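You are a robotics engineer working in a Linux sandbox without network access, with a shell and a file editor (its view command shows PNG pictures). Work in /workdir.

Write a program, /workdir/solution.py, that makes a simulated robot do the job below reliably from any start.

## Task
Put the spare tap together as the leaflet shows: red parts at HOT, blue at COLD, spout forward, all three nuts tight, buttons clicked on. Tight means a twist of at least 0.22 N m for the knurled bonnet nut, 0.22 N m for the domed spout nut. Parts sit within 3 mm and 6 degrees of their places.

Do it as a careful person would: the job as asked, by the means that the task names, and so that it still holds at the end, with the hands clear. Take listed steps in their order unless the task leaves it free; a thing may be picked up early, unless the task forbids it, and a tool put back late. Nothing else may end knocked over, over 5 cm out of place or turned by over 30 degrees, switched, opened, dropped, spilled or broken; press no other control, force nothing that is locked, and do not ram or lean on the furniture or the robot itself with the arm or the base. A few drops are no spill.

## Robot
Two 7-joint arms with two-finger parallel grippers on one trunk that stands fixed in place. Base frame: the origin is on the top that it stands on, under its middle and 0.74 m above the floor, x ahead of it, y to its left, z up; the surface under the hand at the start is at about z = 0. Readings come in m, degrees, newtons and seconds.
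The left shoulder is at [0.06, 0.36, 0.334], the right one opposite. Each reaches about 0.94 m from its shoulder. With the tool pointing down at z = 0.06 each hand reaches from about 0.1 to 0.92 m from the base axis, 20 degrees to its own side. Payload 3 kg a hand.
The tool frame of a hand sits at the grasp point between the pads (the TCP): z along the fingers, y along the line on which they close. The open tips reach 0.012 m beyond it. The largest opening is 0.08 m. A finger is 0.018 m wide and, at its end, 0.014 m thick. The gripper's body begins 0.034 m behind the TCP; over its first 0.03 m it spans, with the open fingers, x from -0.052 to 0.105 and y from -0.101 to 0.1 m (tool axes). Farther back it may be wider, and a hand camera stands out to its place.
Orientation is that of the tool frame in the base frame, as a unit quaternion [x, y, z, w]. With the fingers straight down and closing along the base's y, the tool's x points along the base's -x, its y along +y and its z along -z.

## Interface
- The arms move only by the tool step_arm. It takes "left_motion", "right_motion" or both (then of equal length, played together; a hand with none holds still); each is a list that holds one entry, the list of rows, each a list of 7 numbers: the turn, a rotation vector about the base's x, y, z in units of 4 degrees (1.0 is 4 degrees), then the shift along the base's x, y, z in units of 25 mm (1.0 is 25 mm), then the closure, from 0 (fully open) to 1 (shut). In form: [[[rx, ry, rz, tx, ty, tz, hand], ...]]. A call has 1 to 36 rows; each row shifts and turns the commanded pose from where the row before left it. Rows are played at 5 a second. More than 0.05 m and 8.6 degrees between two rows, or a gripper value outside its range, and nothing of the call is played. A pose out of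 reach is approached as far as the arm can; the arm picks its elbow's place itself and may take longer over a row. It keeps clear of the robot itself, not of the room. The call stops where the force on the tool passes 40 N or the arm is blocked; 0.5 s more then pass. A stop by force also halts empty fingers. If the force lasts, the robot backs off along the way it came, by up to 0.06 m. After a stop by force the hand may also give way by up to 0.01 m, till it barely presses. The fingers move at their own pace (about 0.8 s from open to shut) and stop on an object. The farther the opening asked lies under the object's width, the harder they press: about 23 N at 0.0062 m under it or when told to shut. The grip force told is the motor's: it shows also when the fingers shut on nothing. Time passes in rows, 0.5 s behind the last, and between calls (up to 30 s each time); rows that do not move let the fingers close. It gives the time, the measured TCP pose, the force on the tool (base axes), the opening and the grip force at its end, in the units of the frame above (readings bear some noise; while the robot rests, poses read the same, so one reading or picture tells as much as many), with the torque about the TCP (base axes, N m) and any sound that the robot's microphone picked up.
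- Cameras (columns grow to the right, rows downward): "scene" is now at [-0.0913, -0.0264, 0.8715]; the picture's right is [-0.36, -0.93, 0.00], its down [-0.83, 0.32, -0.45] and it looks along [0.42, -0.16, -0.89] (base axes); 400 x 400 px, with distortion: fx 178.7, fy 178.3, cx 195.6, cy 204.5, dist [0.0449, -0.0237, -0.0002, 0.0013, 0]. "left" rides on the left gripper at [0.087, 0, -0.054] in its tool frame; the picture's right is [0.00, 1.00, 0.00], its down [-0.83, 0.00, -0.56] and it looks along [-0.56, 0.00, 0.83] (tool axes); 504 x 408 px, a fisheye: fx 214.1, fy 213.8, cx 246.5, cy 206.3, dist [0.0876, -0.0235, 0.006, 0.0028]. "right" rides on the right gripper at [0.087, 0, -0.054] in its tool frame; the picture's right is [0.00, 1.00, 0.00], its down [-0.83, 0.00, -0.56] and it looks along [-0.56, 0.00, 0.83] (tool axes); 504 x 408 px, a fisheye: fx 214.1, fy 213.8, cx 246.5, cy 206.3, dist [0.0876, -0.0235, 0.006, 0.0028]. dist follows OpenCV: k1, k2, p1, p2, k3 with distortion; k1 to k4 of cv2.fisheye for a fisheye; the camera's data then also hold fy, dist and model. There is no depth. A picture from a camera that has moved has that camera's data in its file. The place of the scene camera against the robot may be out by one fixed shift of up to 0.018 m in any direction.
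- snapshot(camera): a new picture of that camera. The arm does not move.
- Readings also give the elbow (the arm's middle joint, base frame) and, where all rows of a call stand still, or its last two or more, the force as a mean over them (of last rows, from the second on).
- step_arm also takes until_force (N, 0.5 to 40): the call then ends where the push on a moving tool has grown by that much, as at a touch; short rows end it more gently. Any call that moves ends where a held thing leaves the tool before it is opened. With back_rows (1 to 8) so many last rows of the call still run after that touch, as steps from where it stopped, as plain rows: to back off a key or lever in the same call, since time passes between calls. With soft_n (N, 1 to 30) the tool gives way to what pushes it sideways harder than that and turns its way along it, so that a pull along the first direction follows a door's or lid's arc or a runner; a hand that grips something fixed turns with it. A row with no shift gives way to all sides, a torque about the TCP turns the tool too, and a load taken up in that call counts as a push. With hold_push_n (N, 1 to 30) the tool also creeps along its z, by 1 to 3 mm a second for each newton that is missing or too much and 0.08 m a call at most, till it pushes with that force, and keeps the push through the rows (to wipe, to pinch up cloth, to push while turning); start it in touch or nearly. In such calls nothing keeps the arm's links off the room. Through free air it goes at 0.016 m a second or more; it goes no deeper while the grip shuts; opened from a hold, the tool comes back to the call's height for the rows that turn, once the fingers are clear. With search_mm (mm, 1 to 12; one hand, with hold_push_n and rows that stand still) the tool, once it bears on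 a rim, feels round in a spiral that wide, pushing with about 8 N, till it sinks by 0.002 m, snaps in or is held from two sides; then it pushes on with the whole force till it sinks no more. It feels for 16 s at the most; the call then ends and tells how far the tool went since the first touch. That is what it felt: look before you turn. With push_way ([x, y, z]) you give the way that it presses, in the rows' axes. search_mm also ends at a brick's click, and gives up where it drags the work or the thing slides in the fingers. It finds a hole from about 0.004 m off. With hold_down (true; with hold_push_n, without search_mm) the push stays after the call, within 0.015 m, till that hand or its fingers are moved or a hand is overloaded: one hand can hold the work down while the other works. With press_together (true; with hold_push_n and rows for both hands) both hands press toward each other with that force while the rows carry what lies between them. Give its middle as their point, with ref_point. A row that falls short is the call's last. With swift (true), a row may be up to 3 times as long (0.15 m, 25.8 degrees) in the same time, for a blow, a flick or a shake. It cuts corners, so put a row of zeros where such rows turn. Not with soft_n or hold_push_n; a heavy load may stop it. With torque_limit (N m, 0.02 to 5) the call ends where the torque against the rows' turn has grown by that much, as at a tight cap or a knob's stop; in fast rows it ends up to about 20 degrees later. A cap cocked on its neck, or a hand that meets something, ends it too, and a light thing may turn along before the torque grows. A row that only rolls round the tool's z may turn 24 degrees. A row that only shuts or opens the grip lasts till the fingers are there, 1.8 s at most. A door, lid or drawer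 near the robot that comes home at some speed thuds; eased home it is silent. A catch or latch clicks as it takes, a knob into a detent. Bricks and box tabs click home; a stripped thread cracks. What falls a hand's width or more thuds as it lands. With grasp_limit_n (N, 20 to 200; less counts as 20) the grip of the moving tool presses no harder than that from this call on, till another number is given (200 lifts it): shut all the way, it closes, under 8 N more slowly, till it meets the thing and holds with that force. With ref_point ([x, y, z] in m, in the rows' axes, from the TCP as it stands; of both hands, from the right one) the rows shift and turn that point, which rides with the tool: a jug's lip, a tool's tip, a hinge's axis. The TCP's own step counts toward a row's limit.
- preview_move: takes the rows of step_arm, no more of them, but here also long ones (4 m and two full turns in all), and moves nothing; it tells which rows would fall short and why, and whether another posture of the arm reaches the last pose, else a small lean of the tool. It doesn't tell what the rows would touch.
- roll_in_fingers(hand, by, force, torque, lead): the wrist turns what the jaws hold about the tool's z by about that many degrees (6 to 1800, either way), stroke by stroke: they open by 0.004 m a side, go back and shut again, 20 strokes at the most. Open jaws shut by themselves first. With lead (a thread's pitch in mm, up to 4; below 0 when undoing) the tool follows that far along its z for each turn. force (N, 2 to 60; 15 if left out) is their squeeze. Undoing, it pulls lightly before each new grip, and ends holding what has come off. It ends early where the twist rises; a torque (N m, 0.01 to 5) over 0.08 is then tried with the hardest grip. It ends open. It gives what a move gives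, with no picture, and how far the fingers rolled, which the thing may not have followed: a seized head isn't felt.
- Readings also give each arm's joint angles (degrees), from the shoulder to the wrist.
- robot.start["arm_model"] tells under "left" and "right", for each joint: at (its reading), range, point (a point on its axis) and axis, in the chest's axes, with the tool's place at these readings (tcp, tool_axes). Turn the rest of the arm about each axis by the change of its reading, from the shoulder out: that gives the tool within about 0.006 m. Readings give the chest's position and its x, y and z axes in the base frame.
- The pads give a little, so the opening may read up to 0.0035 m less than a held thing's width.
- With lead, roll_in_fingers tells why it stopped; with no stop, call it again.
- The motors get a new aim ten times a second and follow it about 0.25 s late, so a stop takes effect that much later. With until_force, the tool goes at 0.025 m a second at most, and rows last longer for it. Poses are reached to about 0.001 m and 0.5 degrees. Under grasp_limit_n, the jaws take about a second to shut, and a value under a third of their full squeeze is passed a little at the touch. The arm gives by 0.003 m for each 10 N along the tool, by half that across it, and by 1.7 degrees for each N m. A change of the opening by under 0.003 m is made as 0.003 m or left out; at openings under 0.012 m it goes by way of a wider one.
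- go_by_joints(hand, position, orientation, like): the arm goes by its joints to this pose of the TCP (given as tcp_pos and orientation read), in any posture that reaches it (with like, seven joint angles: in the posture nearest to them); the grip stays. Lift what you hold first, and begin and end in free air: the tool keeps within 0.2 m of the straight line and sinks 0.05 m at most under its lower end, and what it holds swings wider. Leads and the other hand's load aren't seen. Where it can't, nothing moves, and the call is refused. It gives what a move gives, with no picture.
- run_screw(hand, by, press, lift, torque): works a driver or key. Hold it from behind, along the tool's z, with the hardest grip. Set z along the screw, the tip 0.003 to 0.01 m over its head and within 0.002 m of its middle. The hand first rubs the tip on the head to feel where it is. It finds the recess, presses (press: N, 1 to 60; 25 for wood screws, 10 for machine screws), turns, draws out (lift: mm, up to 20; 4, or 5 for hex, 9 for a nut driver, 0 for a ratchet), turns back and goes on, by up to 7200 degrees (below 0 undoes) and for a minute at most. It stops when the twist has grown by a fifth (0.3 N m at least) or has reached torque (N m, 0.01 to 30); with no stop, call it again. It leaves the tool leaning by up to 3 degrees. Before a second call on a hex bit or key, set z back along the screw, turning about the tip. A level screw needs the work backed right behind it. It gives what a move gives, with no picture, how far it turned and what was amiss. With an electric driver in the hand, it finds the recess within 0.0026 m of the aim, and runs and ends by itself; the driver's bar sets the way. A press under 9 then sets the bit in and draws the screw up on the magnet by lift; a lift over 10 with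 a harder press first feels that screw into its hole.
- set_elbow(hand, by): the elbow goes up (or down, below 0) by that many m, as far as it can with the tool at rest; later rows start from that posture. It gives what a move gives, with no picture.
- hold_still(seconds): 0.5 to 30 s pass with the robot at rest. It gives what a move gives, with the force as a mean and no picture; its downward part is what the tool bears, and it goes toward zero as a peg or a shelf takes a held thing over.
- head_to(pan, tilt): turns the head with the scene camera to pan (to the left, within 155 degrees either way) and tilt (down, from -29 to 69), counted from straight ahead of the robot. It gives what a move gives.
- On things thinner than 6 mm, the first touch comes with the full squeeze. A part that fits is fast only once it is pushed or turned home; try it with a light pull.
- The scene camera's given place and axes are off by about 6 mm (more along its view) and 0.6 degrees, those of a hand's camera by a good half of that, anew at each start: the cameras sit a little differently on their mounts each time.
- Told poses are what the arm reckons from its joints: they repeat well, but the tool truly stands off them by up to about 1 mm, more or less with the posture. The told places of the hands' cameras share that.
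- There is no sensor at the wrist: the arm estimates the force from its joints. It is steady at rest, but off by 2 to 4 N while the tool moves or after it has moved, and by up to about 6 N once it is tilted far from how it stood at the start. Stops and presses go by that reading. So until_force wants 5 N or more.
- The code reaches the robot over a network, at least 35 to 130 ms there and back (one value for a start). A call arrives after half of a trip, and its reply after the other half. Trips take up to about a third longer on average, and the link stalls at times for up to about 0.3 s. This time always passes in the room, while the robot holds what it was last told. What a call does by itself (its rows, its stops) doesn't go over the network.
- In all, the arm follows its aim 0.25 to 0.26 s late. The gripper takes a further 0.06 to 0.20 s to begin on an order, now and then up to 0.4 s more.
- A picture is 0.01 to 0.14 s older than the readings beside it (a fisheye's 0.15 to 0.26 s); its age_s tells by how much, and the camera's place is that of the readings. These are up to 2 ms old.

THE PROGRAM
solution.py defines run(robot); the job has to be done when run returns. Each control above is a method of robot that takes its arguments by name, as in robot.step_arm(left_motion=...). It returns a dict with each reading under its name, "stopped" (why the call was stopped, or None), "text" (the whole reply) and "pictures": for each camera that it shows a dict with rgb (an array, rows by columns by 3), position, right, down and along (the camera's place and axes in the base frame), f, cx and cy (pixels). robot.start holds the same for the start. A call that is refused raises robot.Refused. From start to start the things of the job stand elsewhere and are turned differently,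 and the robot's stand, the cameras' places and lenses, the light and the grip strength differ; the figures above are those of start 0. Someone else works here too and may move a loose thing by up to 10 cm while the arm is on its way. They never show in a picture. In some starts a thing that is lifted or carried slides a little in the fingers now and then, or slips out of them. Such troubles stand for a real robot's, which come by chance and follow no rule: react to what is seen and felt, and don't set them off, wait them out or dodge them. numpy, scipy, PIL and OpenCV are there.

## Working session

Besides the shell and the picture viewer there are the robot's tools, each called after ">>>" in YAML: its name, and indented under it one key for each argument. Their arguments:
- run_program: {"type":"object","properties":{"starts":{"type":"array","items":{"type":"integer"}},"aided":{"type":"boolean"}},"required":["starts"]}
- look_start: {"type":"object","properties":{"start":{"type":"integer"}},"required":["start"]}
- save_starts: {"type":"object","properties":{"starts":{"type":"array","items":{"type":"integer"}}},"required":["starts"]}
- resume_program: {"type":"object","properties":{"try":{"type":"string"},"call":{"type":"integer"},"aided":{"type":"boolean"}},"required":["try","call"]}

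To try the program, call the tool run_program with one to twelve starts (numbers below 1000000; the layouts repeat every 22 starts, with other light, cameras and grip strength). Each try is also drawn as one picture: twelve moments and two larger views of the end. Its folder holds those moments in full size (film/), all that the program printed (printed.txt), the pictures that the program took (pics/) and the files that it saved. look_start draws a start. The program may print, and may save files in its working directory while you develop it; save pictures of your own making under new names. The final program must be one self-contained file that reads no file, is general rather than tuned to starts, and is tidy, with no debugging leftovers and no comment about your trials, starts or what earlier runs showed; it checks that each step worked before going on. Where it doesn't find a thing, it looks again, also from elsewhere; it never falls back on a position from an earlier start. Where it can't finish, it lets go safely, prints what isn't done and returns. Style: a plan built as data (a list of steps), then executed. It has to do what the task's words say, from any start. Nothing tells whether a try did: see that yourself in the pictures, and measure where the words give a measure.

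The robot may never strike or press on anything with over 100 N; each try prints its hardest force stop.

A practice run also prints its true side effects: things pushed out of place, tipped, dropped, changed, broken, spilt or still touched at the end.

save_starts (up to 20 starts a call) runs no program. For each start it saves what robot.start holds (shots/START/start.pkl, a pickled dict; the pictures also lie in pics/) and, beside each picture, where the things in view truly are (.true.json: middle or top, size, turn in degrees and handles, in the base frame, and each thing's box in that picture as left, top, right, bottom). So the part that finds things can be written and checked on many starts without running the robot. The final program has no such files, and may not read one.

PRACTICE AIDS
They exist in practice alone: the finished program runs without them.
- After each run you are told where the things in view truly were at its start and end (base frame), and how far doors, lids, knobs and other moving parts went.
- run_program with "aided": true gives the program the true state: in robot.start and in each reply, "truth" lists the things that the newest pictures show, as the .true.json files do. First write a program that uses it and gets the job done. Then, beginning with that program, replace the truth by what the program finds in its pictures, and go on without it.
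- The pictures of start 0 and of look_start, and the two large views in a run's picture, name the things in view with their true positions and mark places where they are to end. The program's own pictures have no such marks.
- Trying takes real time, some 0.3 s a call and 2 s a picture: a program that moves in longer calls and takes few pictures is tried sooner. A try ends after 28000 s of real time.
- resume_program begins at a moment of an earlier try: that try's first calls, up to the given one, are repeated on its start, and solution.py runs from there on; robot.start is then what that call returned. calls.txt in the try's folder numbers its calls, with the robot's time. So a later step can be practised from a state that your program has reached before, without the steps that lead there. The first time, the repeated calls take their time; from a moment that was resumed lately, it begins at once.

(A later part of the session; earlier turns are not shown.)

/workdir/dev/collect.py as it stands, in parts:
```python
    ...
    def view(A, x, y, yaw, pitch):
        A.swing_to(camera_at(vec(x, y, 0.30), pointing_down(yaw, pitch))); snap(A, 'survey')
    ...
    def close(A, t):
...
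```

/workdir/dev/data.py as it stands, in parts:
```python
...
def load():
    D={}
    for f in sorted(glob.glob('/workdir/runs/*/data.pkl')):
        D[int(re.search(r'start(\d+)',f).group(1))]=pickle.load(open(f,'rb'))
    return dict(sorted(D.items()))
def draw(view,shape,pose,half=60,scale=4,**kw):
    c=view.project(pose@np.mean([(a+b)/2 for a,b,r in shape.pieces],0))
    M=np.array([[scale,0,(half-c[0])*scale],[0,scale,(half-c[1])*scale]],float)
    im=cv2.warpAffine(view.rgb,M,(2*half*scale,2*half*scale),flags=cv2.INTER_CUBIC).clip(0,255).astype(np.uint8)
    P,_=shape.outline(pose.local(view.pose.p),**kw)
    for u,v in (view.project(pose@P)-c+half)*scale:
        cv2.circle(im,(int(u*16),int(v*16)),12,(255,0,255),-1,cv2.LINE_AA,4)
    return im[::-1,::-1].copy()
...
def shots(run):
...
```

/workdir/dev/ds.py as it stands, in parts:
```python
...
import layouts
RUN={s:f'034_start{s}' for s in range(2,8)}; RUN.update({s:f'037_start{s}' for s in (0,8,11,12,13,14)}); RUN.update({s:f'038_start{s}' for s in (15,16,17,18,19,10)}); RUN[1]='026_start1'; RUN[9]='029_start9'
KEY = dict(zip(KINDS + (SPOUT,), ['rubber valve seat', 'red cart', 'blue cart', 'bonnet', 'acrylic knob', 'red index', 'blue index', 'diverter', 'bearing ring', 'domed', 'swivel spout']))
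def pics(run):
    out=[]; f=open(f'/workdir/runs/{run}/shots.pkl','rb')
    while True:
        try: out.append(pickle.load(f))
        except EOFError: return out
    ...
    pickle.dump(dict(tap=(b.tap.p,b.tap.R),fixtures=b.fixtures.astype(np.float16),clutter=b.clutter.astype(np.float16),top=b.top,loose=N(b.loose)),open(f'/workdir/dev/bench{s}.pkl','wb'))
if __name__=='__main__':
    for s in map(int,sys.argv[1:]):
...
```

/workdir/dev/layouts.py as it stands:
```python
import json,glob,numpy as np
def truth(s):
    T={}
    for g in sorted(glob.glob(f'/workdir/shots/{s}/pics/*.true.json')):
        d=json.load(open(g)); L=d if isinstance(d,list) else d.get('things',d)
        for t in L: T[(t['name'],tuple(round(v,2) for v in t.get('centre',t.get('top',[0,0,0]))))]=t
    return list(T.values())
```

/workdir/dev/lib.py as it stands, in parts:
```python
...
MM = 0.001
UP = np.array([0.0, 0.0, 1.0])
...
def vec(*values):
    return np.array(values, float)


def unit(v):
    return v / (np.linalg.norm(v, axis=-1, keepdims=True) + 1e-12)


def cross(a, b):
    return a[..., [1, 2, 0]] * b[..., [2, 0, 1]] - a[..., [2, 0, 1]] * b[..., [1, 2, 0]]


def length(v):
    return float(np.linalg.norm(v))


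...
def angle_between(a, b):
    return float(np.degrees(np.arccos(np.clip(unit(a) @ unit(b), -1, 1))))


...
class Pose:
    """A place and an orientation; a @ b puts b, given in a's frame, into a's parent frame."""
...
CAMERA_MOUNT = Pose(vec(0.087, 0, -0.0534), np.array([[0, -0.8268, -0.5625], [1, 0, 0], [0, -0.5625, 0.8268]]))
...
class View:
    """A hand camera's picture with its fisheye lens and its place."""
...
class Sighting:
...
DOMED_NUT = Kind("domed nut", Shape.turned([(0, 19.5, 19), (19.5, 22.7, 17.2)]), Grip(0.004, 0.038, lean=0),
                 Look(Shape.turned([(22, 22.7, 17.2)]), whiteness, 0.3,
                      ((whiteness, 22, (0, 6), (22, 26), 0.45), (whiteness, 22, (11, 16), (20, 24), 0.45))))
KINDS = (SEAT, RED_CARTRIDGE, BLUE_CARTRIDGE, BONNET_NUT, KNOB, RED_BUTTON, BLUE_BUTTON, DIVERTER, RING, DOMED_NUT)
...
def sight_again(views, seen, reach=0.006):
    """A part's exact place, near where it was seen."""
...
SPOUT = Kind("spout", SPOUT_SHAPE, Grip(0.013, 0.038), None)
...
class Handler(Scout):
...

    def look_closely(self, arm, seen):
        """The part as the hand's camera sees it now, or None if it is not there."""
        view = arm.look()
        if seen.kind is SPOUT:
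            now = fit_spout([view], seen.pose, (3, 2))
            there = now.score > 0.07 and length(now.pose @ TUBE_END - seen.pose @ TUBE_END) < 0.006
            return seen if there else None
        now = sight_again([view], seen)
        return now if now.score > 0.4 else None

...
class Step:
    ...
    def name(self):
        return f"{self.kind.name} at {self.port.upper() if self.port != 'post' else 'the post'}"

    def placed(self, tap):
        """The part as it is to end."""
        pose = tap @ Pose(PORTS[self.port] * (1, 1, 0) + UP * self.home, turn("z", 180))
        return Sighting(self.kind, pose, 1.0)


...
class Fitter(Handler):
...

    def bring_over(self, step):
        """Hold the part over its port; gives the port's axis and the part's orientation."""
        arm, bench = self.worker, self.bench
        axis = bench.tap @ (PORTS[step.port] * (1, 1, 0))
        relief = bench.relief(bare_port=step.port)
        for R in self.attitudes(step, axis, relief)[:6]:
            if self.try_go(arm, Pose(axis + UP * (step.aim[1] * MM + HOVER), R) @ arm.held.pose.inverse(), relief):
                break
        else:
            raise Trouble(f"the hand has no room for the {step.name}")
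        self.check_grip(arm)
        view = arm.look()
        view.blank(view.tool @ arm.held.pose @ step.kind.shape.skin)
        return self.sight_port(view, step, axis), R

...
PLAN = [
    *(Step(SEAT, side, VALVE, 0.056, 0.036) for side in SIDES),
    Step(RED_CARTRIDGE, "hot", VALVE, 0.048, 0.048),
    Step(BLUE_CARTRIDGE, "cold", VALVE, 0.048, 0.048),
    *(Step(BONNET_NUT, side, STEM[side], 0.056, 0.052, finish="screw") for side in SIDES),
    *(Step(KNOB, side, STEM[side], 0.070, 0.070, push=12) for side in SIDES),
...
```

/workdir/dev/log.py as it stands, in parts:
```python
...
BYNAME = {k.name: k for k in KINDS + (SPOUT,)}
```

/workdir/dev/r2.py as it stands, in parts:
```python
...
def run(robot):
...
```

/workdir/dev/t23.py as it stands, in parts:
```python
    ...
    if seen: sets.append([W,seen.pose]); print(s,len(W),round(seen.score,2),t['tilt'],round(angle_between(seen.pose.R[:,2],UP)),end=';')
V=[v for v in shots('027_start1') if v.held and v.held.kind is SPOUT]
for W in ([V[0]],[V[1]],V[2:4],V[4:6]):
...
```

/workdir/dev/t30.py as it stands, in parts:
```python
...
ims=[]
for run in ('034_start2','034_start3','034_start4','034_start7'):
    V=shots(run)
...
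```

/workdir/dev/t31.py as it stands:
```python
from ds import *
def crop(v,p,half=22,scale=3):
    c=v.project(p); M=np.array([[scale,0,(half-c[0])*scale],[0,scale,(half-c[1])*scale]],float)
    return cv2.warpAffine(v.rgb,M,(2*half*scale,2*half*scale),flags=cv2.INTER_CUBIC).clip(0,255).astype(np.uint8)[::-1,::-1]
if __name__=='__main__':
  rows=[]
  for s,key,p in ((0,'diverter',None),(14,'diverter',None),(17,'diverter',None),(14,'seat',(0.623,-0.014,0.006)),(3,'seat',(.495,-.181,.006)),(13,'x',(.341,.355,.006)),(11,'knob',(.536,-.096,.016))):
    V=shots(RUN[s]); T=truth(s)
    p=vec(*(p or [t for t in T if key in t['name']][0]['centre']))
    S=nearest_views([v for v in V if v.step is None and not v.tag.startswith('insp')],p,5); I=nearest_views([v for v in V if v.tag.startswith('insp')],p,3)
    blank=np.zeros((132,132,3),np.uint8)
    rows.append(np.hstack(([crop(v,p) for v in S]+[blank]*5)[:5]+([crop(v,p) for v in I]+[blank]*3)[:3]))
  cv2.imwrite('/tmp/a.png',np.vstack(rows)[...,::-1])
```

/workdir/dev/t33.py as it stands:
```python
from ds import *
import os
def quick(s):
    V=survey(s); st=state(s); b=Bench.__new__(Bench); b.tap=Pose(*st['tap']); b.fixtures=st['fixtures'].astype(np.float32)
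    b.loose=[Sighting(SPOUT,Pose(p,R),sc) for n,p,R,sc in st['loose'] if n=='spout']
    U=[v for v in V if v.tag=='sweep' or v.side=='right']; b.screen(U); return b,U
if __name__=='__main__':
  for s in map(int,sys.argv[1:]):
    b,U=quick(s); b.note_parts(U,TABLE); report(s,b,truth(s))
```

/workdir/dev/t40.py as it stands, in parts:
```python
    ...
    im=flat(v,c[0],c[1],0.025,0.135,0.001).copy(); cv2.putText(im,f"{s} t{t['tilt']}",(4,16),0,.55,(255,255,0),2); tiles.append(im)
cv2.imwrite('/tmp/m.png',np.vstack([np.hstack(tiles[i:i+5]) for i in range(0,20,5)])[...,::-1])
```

```bash
cd /workdir/dev; export OMP_NUM_THREADS=1 OPENBLAS_NUM_THREADS=1; cat > t41.py <<'E'
from ds import *
MID = dict(zip(KINDS + (SPOUT,), [vec(0, 0, z * MM) for z in (6, 30, 30, 8, 16, 5, 5, 17, 4, 13)] + [vec(.08, 0, .036)]))
def held_views(runs,tags=('bring_over',)):
    for r in runs:
        for v in shots(r):
            if v.held and v.tag in tags and v.held.kind is not SPOUT:
                k=v.held.kind; P=v.arm@v.held.pose; c=P@MID[k]; T=[t for t in v.truth if KEY[k] in t['name']]
                v.run=r
                if T:
                    t=min(T,key=lambda t:length(t['centre']-c)); v.err=(t['centre']-c)@v.arm.R*1000; v.tilt=t['tilt']
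                else: v.err=None; v.tilt=None
                yield v
RUNS=[f'034_start{s}' for s in range(2,8)]+['027_start1']+[f'039_start{s}' for s in (0,1,3,4,5,12)]
if __name__=='__main__':
    tiles={}
    for v in held_views(['034_start2','034_start5','034_start7','039_start3']):
        k=v.held.kind; im=draw(v,k.shape,v.arm@v.held.pose,half=75,scale=1,spacing=3*MM)
        cv2.putText(im,f"{v.run[-1]} s{v.step} t{v.tilt}",(2,12),0,.4,(255,255,0),1); tiles.setdefault(v.run,[]).append(im)
    L=[t for r in tiles.values() for t in r]; L+=[L[0]*0]*(-len(L)%10)
    cv2.imwrite('/tmp/m.png',np.vstack([np.hstack(L[i:i+10]) for i in range(0,len(L),10)])[...,::-1])
E
ls ../runs | tail -32 | tr '\n' ' '; python t41.py
```

```text
029_start7 029_start9 030_start5 031_start5 032_start5 033_start5 034_start2 034_start3 034_start4 034_start5 034_start6 034_start7 035_start2 036_start2 037_start0 037_start11 037_start12 037_start13 037_start14 037_start8 038_start10 038_start15 038_start16 038_start17 038_start18 038_start19 039_start0 039_start1 039_start12 039_start3 039_start4 039_start5 
```

View /tmp/m.png

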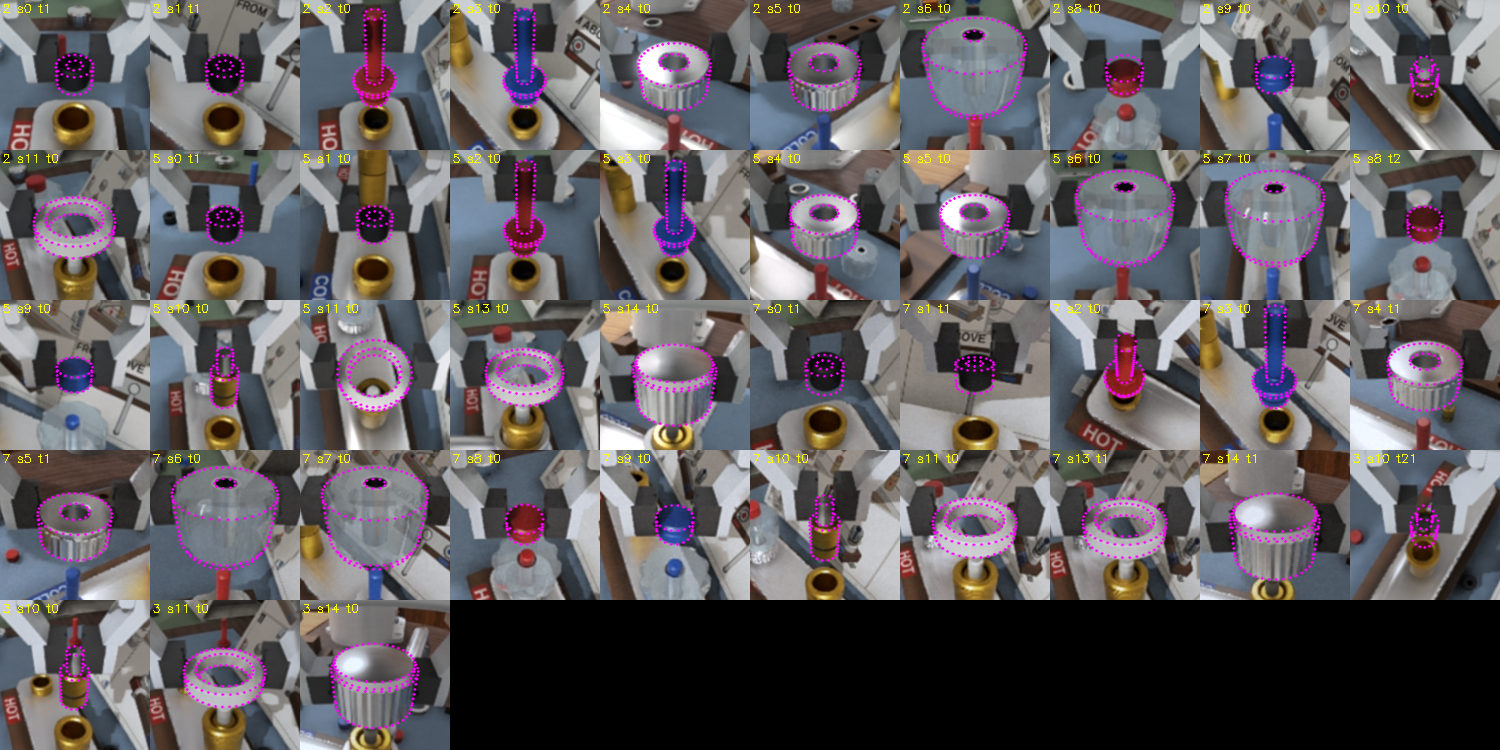

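```bash
cd /workdir/dev; export OMP_NUM_THREADS=1 OPENBLAS_NUM_THREADS=1; cat > t42.py <<'E'
from t41 import *
import glob,os
n=0
for d in sorted(glob.glob('/workdir/runs/0[23]*')):
    r=os.path.basename(d)
    if not os.path.exists(d+'/shots.pkl') or r<'024': continue
    try: P=pics(r)
    except Exception as e: continue
    for c in P:
        if c.get('held') and c['held'][0]!='spout' and c['tag'] in('carry_out','bring_over','move_aside','take'):
            k=BYNAME[c['held'][0]]; A=Pose(c['p'],c['R']); Q=A@Pose(*c['held'][1:]); m=Q@MID[k]; T=[t for t in c['truth'] if KEY[k] in t['name']]
            if not T or (r>='039' and k is DOMED_NUT): continue
            t=min(T,key=lambda t:length(t['centre']-m)); e=(t['centre']-m)@A.R*1000; n+=1
            if length(e)>2 or abs(t['tilt']-angle_between(Q.R[:,2],UP))>3: print(r,c['step'],c['tag'],k.name,e.round(1),t['tilt'],round(angle_between(Q.R[:,2],UP)),'lean',round(angle_between(-A.R[:,2],UP)),'op',round(c['opening']*1000,1))
print(n)
E
python t42.py; grep -h "leaves\|left the\|slip" ../runs/0[23]*/calls.log | cut -c1-200 | head
```

```text
026_start1 7 carry_out knob [-2.4  0.3 -0. ] 0 0 lean 0 op 45.1
026_start1 7 bring_over knob [-2.6  0.1 -0.4] 0 0 lean 0 op 45.1
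034_start2 1 bring_over rubber seat [ 1.4 -0.1 -1.6] 1 0 lean 0 op 14.4
034_start2 8 carry_out red button [2.3 0.7 0.4] 0 0 lean 10 op 16.7
034_start2 8 bring_over red button [3.1 0.6 0.1] 0 0 lean 10 op 16.7
034_start3 None move_aside bearing ring [-2.2  1.4 -0.4] 0 0 lean 10 op 36.7
034_start3 0 carry_out rubber seat [ 0.8 -1.4 -1.3] 2 0 lean 15 op 14.3
034_start3 10 carry_out diverter [-4.5 -0.  -2.6] 20 0 lean 30 op 6.7
034_start3 10 bring_over diverter [-4.1 -0.1 -0.9] 17 0 lean 30 op 6.7
034_start4 0 bring_over rubber seat [ 1.8  0.3 -1.6] 0 0 lean 0 op 14.5
034_start4 6 carry_out knob [ 1.9 -0.6  1.9] 0 0 lean 45 op 45.1
034_start4 11 carry_out bearing ring [2.5 0.6 1. ] 0 0 lean 0 op 37.1
034_start4 11 bring_over bearing ring [ 2.8 -0.2  0.1] 0 0 lean 0 op 37.1
034_start4 11 carry_out bearing ring [ 2.6 -0.2  0. ] 0 0 lean 0 op 37.1
034_start4 14 carry_out domed nut [-5.1 -1.6 -0. ] 0 0 lean 0 op 36.4
034_start4 14 bring_over domed nut [-5.5  0.  -0.9] 0 0 lean 0 op 36.4
034_start6 3 bring_over blue cartridge [0.2 0.7 2.4] 0 0 lean 0 op 8.0
034_start7 1 bring_over rubber seat [ 1.5 -0.2 -1.9] 1 0 lean 15 op 14.3
034_start7 2 bring_over red cartridge [ 0.5 -1.3  1.8] 0 0 lean 30 op 7.8
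034_start7 3 carry_out blue cartridge [ 3.3 -1.2 -0. ] 0 0 lean 0 op 8.1
034_start7 4 carry_out bonnet nut [ 2.9 -3.   0. ] 0 0 lean 0 op 32.9
034_start7 4 bring_over bonnet nut [ 2.2  0.8 -0.6] 1 0 lean 0 op 32.9
034_start7 7 carry_out knob [-1.8 -0.9 -0. ] 0 0 lean 0 op 44.6
034_start7 9 carry_out blue button [-2.1 -0.  -0.4] 0 0 lean 10 op 16.7
039_start0 13 carry_out bearing ring [ 2.3 -0.5  2.3] 0 0 lean 45 op 35.8
039_start0 13 carry_out bearing ring [ 2. -0.  1.] 0 0 lean 0 op 36.7
039_start3 10 carry_out diverter [-0.7 -0.8 -1.6] 21 0 lean 30 op 6.7
039_start3 10 bring_over diverter [-0.1  0.5 -2.3] 21 0 lean 30 op 6.7
229
625 977 lower r 3 rz0 dz-23.0 c1.00  [ 442.1 -197.1  128.4] F [3.3 0.5 5.1] Tz-0.11 op19.2 gf29 ['stopped in row 3 (right hand): the held thing left the tool;'] 
## [625 977s] 13 Trouble: the right arm was stopped: stopped in row 3 (right hand): the held thing left the tool; the commanded pose is now the measured one @ carry_out:1840 > lower:1772 > move:1051 >
319 503 take r 5 rz0 dz36.0 c1.00  [287.1 -70.7  65. ] F [ 0.1 -0.6  0.6] Tz-0.23 op6.5 gf0 ['stopped in row 5 (right hand): the held thing left the tool;'] 
## [319 503s] 7 Trouble: the right arm was stopped: stopped in row 5 (right hand): the held thing left the tool; the commanded pose is now the measured one @ carry_out:1838 > fetch:1633 > take:1507 > 
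592 931 take l 5 rz0 dz36.0 c1.00  [ 198.  -262.6   55.4] F [ 0.9 -0.8 -1.9] Tz-0.13 op5.9 gf0 ['stopped in row 5 (left hand): the held thing left the tool; '] 
## [592 931s] 13 Trouble: the left arm was stopped: stopped in row 5 (left hand): the held thing left the tool; the commanded pose is now the measured one @ carry_out:1838 > fetch:1633 > take:1507 > m
249 377 set_aside r 9 rz0 dz-34.0 c1.00 {'until_force': 6} [ 312.7 -641.2   53.8] F [ 0.7 -2.7 -0.7] Tz-0.11 op0.0 gf22 ['stopped in row 4 (right hand): the held thing left the tool;'] 
```

```bash
cd /workdir/dev; export OMP_NUM_THREADS=1 OPENBLAS_NUM_THREADS=1; cat > t43.py <<'E'
from t41 import *
import os
def cases():
    if os.path.exists('/tmp/close.pkl'): C=pickle.load(open('/tmp/close.pkl','rb'))
    else:
        C=[]
        for r in RUNS:
            for c in pics(r):
                if c['tag']=='look_closely' and c['truth']:
                    t=min(c['truth'],key=lambda t:length(vec(*t['centre'][:2])-c['p'][:2]))
                    k=[k for k in KINDS if KEY[k] in t['name']]
                    if k and length(vec(*t['centre'][:2])-c['p'][:2])<.02 and t['tilt']<3: C.append((r,c,k[0].name,t['centre']))
        pickle.dump(C,open('/tmp/close.pkl','wb'))
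    for r,c,k,p in C:
        c=dict(c,rgb=cv2.imdecode(c['rgb'],1)); v=View(c,c['p'],c['opening'],c['cor'],c['gain']); v.run=r; v.step=c['step']; v.arm=Pose(c['p'],c['R']); v.side=c['side']; v.q=c['q']
        yield v,BYNAME[k],vec(*p[:2],0)
if __name__=='__main__':
    rng=np.random.default_rng(0); E={}; tiles=[]
    for v,k,p in cases():
        s=sight_again([v],Sighting(k,Pose(p+vec(*rng.normal(0,.001,2),0)),1)); way=unit((p-v.pose.p)*(1,1,0)); e=(s.pose.p-p); e=vec(e@way,e@cross(UP,way))*1000
        E.setdefault(k.name.split()[-1],[]).append(e)
        if length(e)>1.6:
            print(v.run,v.step,v.side,k.name,e.round(1),round(s.score,2),(p*1000)[:2],'q3',v.q[2]); im=draw(v,k.shape,s.pose,half=50,scale=2,spacing=3*MM); cv2.putText(im,f"{v.run} {v.step} {e[0]:.1f}",(2,12),0,.4,(255,255,0),1); tiles.append(im)
    for k,e in E.items(): e=np.array(e); print(k,len(e),'med',np.median(e,0).round(1),'sd',e.std(0).round(1))
    L=tiles+[tiles[0]*0]*(-len(tiles)%7); cv2.imwrite('/tmp/m.png',np.vstack([np.hstack(L[i:i+7]) for i in range(0,len(L),7)])[...,::-1])
E
python t43.py
```

```text
034_start2 9 right blue button [-1.2  1.4] 0.83 [ 352. -346.] q3 8.5
034_start3 None right bearing ring [-1.4 -1.1] 0.95 [ 274. -192.] q3 26.4
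034_start3 0 left rubber seat [1.3 1.3] 0.84 [ 145. -204.] q3 19.8
034_start3 7 right knob [ 0.3 -1.6] 0.52 [261.  90.] q3 -13.9
034_start3 10 right diverter [ 2.8 -0.1] 0.58 [ 382. -217.] q3 -37.0
034_start4 6 right knob [ 1.2 -1.8] 0.74 [92. 22.] q3 -19.3
034_start4 11 right bearing ring [2.7 1.2] 0.88 [313. 195.] q3 2.3
034_start4 11 right bearing ring [1.6 0.4] 0.92 [329.  33.] q3 2.3
034_start4 13 right bearing ring [ 1.8 -0.3] 0.93 [ 173. -150.] q3 69.2
034_start4 14 right domed nut [2.3 0.4] 0.63 [563. 109.] q3 11.5
034_start5 6 right knob [-1.7  0.9] 0.63 [312. 149.] q3 -5.9
034_start6 1 right rubber seat [1.6 1. ] 0.28 [506. -80.] q3 13.8
034_start6 1 right rubber seat [2.4 0.5] 0.3 [506. -80.] q3 -4.7
034_start6 1 right rubber seat [3.2 0.1] 0.34 [506. -80.] q3 -6.6
034_start6 1 right rubber seat [2.7 0.3] 0.38 [506. -80.] q3 -10.1
034_start6 1 right rubber seat [2.4 1.7] 0.3 [506. -80.] q3 -11.3
034_start6 1 right rubber seat [3.5 1.1] 0.32 [506. -80.] q3 -12.6
034_start6 1 right rubber seat [1.8 1.1] 0.33 [506. -80.] q3 -13.8
034_start6 1 right rubber seat [1.7 0.9] 0.3 [506. -80.] q3 -17.0
034_start6 1 right rubber seat [2.4 0.5] 0.33 [506. -80.] q3 -17.8
034_start6 1 right rubber seat [2.1 0.8] 0.3 [506. -80.] q3 -7.2
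034_start6 1 right rubber seat [2.1 0.5] 0.29 [506. -80.] q3 -6.9
034_start6 1 right rubber seat [1.3 1.1] 0.29 [506. -80.] q3 -8.5
034_start6 1 right rubber seat [1.6 0.8] 0.27 [506. -80.] q3 -10.7
034_start6 1 right rubber seat [2.5 0.4] 0.31 [506. -80.] q3 -12.0
034_start6 1 right rubber seat [ 3.1 -0. ] 0.27 [506. -80.] q3 -13.1
034_start6 1 right rubber seat [2.5 0.6] 0.35 [506. -80.] q3 -15.1
034_start6 1 right rubber seat [2.  0.6] 0.3 [506. -80.] q3 -16.5
034_start6 1 right rubber seat [1.7 0.8] 0.29 [506. -80.] q3 -18.1
034_start6 1 right rubber seat [1.4 0.9] 0.29 [506. -80.] q3 -19.7
034_start6 4 right bonnet nut [ 1.5 -0.5] 0.93 [418. 146.] q3 -11.1
034_start7 1 right rubber seat [1.5 0.7] 0.84 [ 347. -151.] q3 123.4
034_start7 3 right blue cartridge [3.8 2.2] 0.91 [215.  59.] q3 144.2
034_start7 4 right bonnet nut [2.8 1.6] 0.9 [144.  95.] q3 155.0
034_start7 5 right bonnet nut [1.3 1.4] 0.94 [447.  31.] q3 11.0
034_start7 7 right knob [-1.7  0.8] 0.79 [322.  55.] q3 12.5
034_start7 9 right blue button [-2.2 -0.1] 0.77 [ 359. -379.] q3 -5.2
039_start0 13 right bearing ring [ 2.  -0.1] 0.91 [ 342. -570.] q3 -3.1
039_start3 10 right diverter [2.5 0.7] 0.57 [ 382. -217.] q3 25.1
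039_start3 10 right diverter [-1.7 -0.4] 0.79 [433.  22.] q3 20.5
039_start3 14 right domed nut [-5.   0.2] 0.53 [371.  67.] q3 10.1
039_start4 10 right diverter [1.6 0.4] 0.78 [449.  43.] q3 15.5
039_start12 14 right domed nut [1.7 0.7] 0.63 [479. 119.] q3 0.7
ring 33 med [0.2 0.2] sd [0.9 0.6]
seat 35 med [1.5 0.6] sd [1.2 0.6]
cartridge 14 med [0.5 0.1] sd [1.1 0.7]
nut 22 med [0.5 0.2] sd [1.5 0.7]
knob 13 med [-0.6  0.2] sd [0.9 0.9]
button 10 med [-0.3 -0.2] sd [1.1 0.7]
diverter 12 med [0.1 0.3] sd [1.3 0.4]
```

View /tmp/m.png

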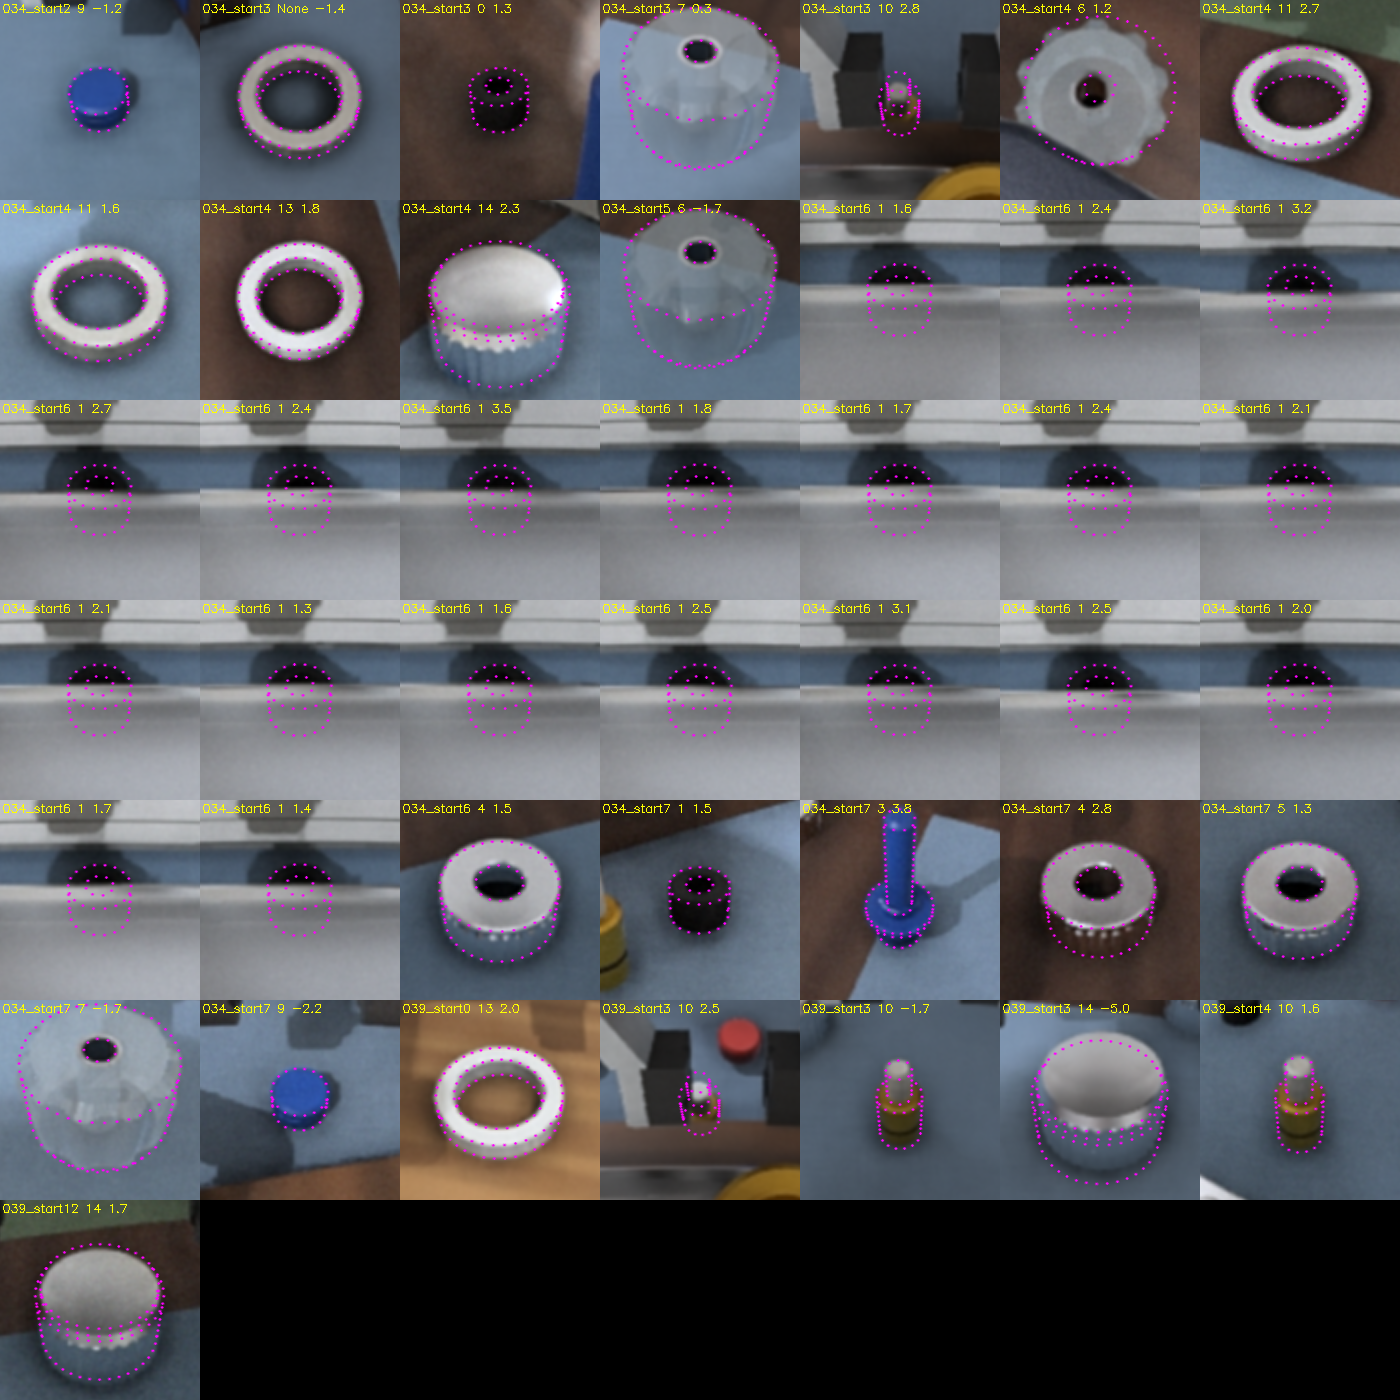

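```bash
cd /workdir/dev; export OMP_NUM_THREADS=1; python - <<'E'
from t41 import *
np.set_printoptions(precision=0,suppress=True,linewidth=200)
for r in ('034_start4','034_start7'):
    print(r); last=None
    for c in pics(r):
        if c['side']=='right' and c['tag'] in('look_closely','round_the_tap') : print(c['step'],c['tag'][:5],c['q'],(c['p']*1000), 'cam dz %.1f'%((np.array(c['position'])-(Pose(c['p'],c['R'])@CAMERA_MOUNT).p)[2]*1000))
st=pickle.load(open('/workdir/shots/0/start.pkl','rb')); print(st['arm_model']['right']['range'])
E
```

```text
034_start4
None round [ 16.   7.  23. 139.  -4.  34.  93.] [440. -48. 160.] cam dz 1.0
None round [ 11.  -1.  18. 150.   1.  32.  34.] [ 440. -150.  160.] cam dz 0.5
None round [  9.  -7.   7. 157.   2.  31. -22.] [ 440. -252.  160.] cam dz 1.2
None round [ 20.  -1.   9. 150.   0.  32. -70.] [ 440. -150.  160.] cam dz 0.9
None round [  26.    7.   14.  139.   -3.   35. -122.] [440. -48. 160.] cam dz 0.5
None round [  15.   -7.    0.  157.   -0.   30. -180.] [ 440. -252.  160.] cam dz 0.7
None look_ [ 11.  12.  23. 160. -27.  10.  40.] [ 334. -123.   54.] cam dz 0.1
0 look_ [ 40.  30.  12. 124. -13.  28. -27.] [395.  86.  58.] cam dz 0.2
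1 look_ [  63.   20.   19.  139.    7.   33. -145.] [97. 84. 61.] cam dz 0.2
2 look_ [ 52.  32.   0. 111.   0.  37. -48.] [441. 133.  94.] cam dz 0.5
3 look_ [ 56.  46.   2.  85.  -1.  49. -42.] [441. 247.  94.] cam dz -0.2
4 look_ [ 70.  14.   3. 153.  -2.  14. -95.] [175.  35.  61.] cam dz -0.3
5 look_ [ 75.  28. -13. 126.  14.  27. -59.] [330. 121.  61.] cam dz -0.0
6 look_ [ 93.  24. -19. 134.  40.  68.  12.] [96. 24. 68.] cam dz -0.6
6 look_ [ 73.  23.  -5. 133.   5.  24. -47.] [264. 116.  66.] cam dz 0.1
7 look_ [ 63.  20. -10. 140.  10.  21. -55.] [358.  16.  66.] cam dz 0.5
8 look_ [ 47.   7.  -8. 169.  13.   4. -13.] [ 315. -174.   54.] cam dz -0.1
9 look_ [ 64.   2. -10. 170. -28.  37.  -9.] [ 209. -201.   57.] cam dz -0.2
10 look_ [ 53.  26.  -6. 124.   6.  29. -78.] [449.  44.  77.] cam dz 0.7
11 look_ [ 63.  36.   2. 113.  -2.  32. -43.] [313. 196.  53.] cam dz -0.8
11 look_ [ 53.  21.   2. 141.  -2.  18. -43.] [328.  36.  53.] cam dz 0.2
12 look_ [  36.    2.  -51.  162.    8.   41. -178.] [ 331. -429.   81.] cam dz -0.4
12 look_ [ -27.    9.   -5.  158.    3.   19. -183.] [ 363. -557.   63.] cam dz 1.2
12 look_ [ -39.    5.   -4.  160.   -5.   25. -189.] [ 301. -590.   69.] cam dz -0.5
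13 look_ [-10.   4.  69. 170. -22.  29.   1.] [ 173. -150.   55.] cam dz -0.6
14 look_ [ 33.  47.  12.  92. -13.  42. 101.] [563. 111.  55.] cam dz -0.3
034_start7
None round [ -3.   2.  38. 146.  -3.  32.  92.] [ 434. -102.  160.] cam dz -0.1
None round [ -3.  -6.  27. 155.   6.  30.  30.] [ 434. -204.  160.] cam dz 0.4
None round [ -5. -10.  14. 160.   5.  30. -24.] [ 434. -306.  160.] cam dz 0.6
None round [  9.  -6.  14. 155.   3.  31. -72.] [ 434. -204.  160.] cam dz 0.1
None round [  19.    2.   16.  146.   -1.   33. -124.] [ 434. -102.  160.] cam dz 0.1
None round [  10.  -10.   -2.  160.   -1.   30. -179.] [ 434. -306.  160.] cam dz 0.4
None look_ [-10.   4.  35. 169. -11.  18.   6.] [ 310. -223.   54.] cam dz 0.9
None look_ [ 20.   1.  21. 170. -22.  28.  -8.] [ 246. -204.   55.] cam dz 0.2
0 look_ [ 42.  26.  20. 132. -22.  25. -10.] [283. 108.  58.] cam dz -0.1
1 look_ [-85. -16. 123. 164. -31.   2. 101.] [ 346. -151.   61.] cam dz 0.5
2 look_ [-64.  13. 126. 171.  10.  42.  27.] [ 111. -138.   97.] cam dz -0.6
3 look_ [-71. -14. 144. 147.  22.  23. -56.] [215.  59.  94.] cam dz -0.1
4 look_ [-71. -21. 155. 143.  26.  20. -29.] [144.  95.  62.] cam dz 0.1
5 look_ [ 34.  28.  11. 126. -11.  27. -77.] [444.  31.  61.] cam dz 0.2
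6 look_ [ 53.  33.  11. 116. -12.  32. -28.] [321. 180.  66.] cam dz -0.0
7 look_ [ 44.  21.  12. 138. -12.  22. -33.] [321.  55.  66.] cam dz 1.1
8 look_ [ 10.   2.   3. 170. -19.  28.  -8.] [ 301. -311.   56.] cam dz -0.6
9 look_ [ -4.   5.  -5. 167. -52.  12. -37.] [ 358. -379.   55.] cam dz 0.5
10 look_ [ 20.   6.  19. 161. -10.  13.  -1.] [ 338. -118.   77.] cam dz 0.3
11 look_ [ 31.  17.  16. 149. -20.  15. -34.] [328. -28.  53.] cam dz 0.8
12 look_ [-18.  -4.  21. 170.  -5.  45.  60.] [ 256. -364.   77.] cam dz -0.1
12 look_ [-29.  -6.  27. 171.   1.  39.  46.] [ 281. -380.   80.] cam dz 0.2
12 look_ [ -44.   15.    7.  149.   16.   16. -100.] [ 406. -622.   65.] cam dz 0.4
12 look_ [ -44.   15.    7.  149.   19.   17. -103.] [ 406. -623.   67.] cam dz -0.1
13 look_ [-14.   9. -19. 166.  26.   6. -59.] [ 312. -572.   53.] cam dz -0.1
14 look_ [  43.   36.    7.  111.   -7.   33. -115.] [458. 115.  56.] cam dz 0.2
[[-164.0, 164.0], [-99.0, 99.0], [-164.0, 164.0], [6.0, 174.0], [-164.0, 164.0], [-33.0, 179.0], [-209.0, 119.0]]
```

```bash
cd /workdir/dev; export OMP_NUM_THREADS=1 OPENBLAS_NUM_THREADS=1; cat > t44.py <<'E'
from t41 import *
def confirms(runs):
    for r in runs:
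        tap=None
        for v in shots(r):
            if v.tag=='confirm':
                tap=tap or Pose(*pickle.load(open(glob.glob(f'/workdir/runs/{r}/state*.pkl')[0],'rb'))['tap']); v.run=r; v.tap=tap
                yield v,PLAN[v.step]
if __name__=='__main__':
    L=[]
    for v,st in confirms(['027_start1','034_start5','034_start7']):
        s=st.placed(v.tap)
        if st.kind is SPOUT: continue
        im=draw(v,s.kind.shape,s.pose,half=50,scale=2,spacing=4*MM); cv2.putText(im,f"{v.run[-1]} s{v.step}",(2,12),0,.4,(255,255,0),1); L.append(im)
    L=L[:35]; L+=[L[0]*0]*(-len(L)%7); cv2.imwrite('/tmp/m.png',np.vstack([np.hstack(L[i:i+7]) for i in range(0,len(L),7)])[...,::-1])
E
python t44.py
```

```text
(no output)
```

View /tmp/m.png

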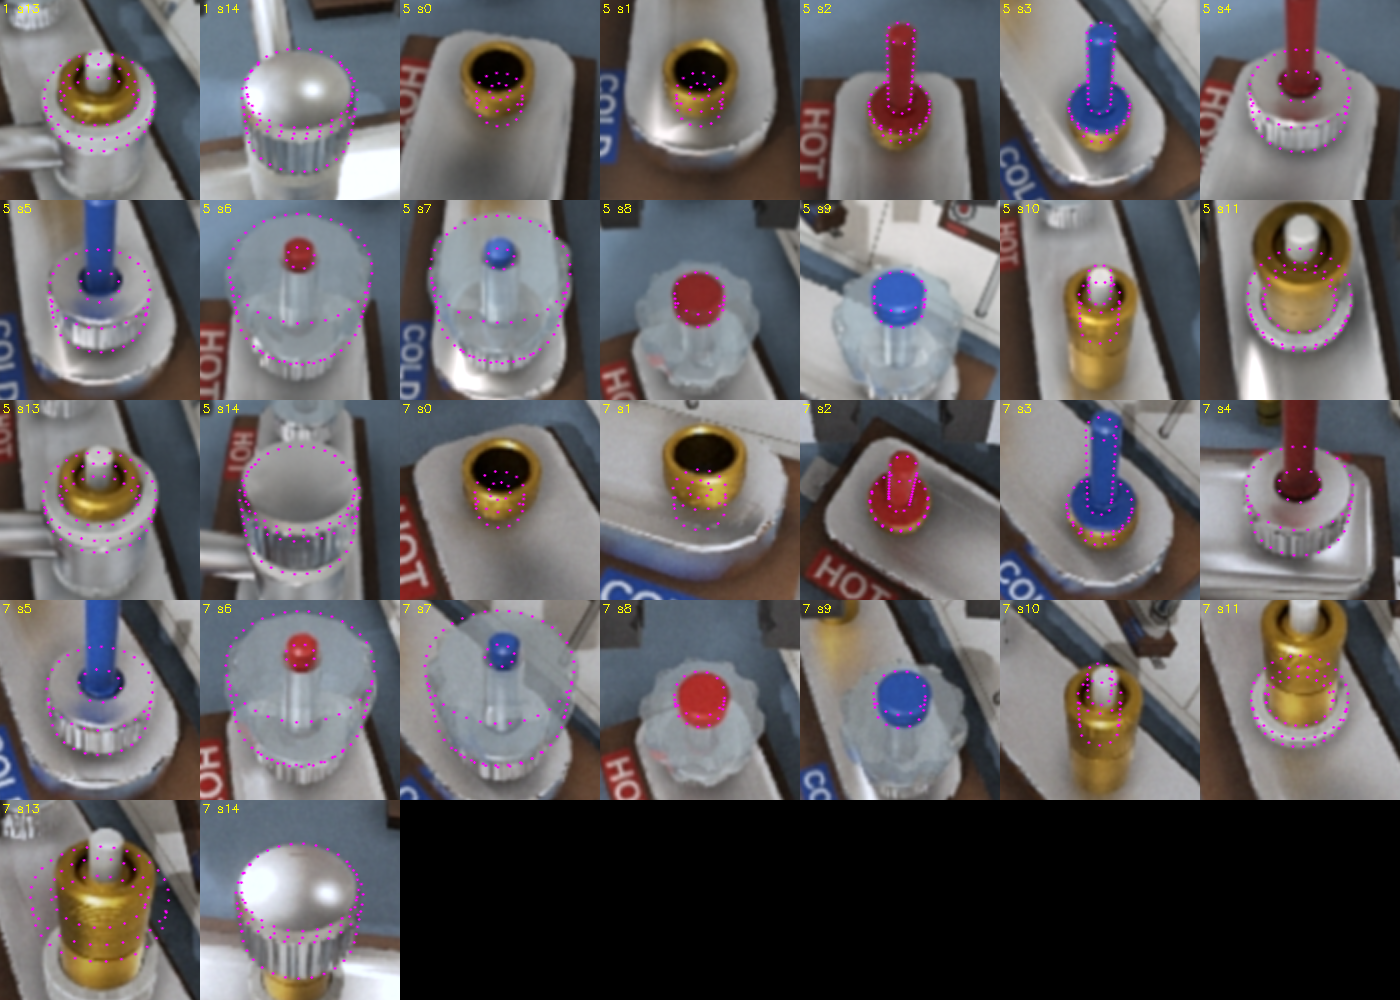

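```bash
cd /workdir
cat dev/t34.py; cat dev/t36.py
```

```text
from t33 import *
from t31 import crop
import collections
rows=[]
for s in (0,8,11,12,13,14,15,16,17,18,19,10):
    V=[v for v in shots(RUN[s]) if v.tag.startswith('insp')]; T=truth(s); G=collections.defaultdict(list)
    b=Bench.__new__(Bench); b.fixtures=state(s)['fixtures'].astype(np.float32); b.screen(V)
    for v in V: G[v.tag].append(v)
    for tag,vs in G.items():
        w=tag.split(); k=BYNAME[' '.join(w[1:-2])]; p=vec(float(w[-2]),float(w[-1]),0); nm,d=whatis(T,p); ok=bool(nm and KEY[k] in nm)
        vs=nearest_views(vs,p,3)
        if not vs: print(s,tag,'noview'); continue
        now=sight_again(vs,Sighting(k,Pose(p),1)); _,share=fit_pose(vs,k.shape,now.pose,ON_A_LEVEL,(1.5,))
        m=mark_maps(vs,[k],Grid.around(now.pose.p,0.04,0.002))[k]; m=m[18:23,18:23].max()
        rows.append((k.name,ok,s,round(now.score,2),round(share,2),round(float(m),2),len(vs),crop(vs[0],now.pose.p+UP*.006,24,2)))
rows.sort(key=lambda r:r[:3])
for k in sorted({r[0] for r in rows}):
    for ok in (True,False): print(k,ok,' '.join('%d:%.2f/%.2f/%.2f'%r[2:6] for r in rows if r[0]==k and r[1]==ok))
I=[r[-1] for r in rows]; I+=[I[0]*0]*(-len(I)%12); cv2.imwrite('/tmp/a.png',np.vstack([np.hstack(I[i:i+12]) for i in range(0,len(I),12)])[...,::-1])
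from t33 import *
for s in map(int,sys.argv[1:]):
    b,U=quick(s); T=truth(s); t=[t for t in T if 'swivel' in t['name']][0]; c=vec(*t['centre']); print(s,t['centre'],t['yaw'],t['tilt'])
    for middle, way in stripes(U, TABLE, cv2.dilate(b.fixtures, disc(2)) > 0.048, 4):
        print(' stripe',middle[:2],round(bearing(way)))
        if length((middle-c)[:2])>.06: continue
        near=nearest_views(U,middle+.03*UP,5); print('  tube',tube_in_space(near,middle,way))
        for g in spout_guesses(near,middle,way)[:6]:
            f=fit_spout(near,g,(6,4,2.5,1.5,1.5)); skin=f.pose@SPOUT_SHAPE.skin
            print('   ',(g@vec(.08,0,.036)-c)*1000//1,round(angle_between(g.R[:,2],UP)),'->',(f.pose@vec(.08,0,.036)-c)*1000//1,round(angle_between(f.pose.R[:,2],UP)),round(bearing(f.pose.R[:,0])+90),'%.2f'%f.score,'%.2f'%np.mean(skin[:, 2] < b.fixtures[TABLE.cells(skin)] - 0.008))
```

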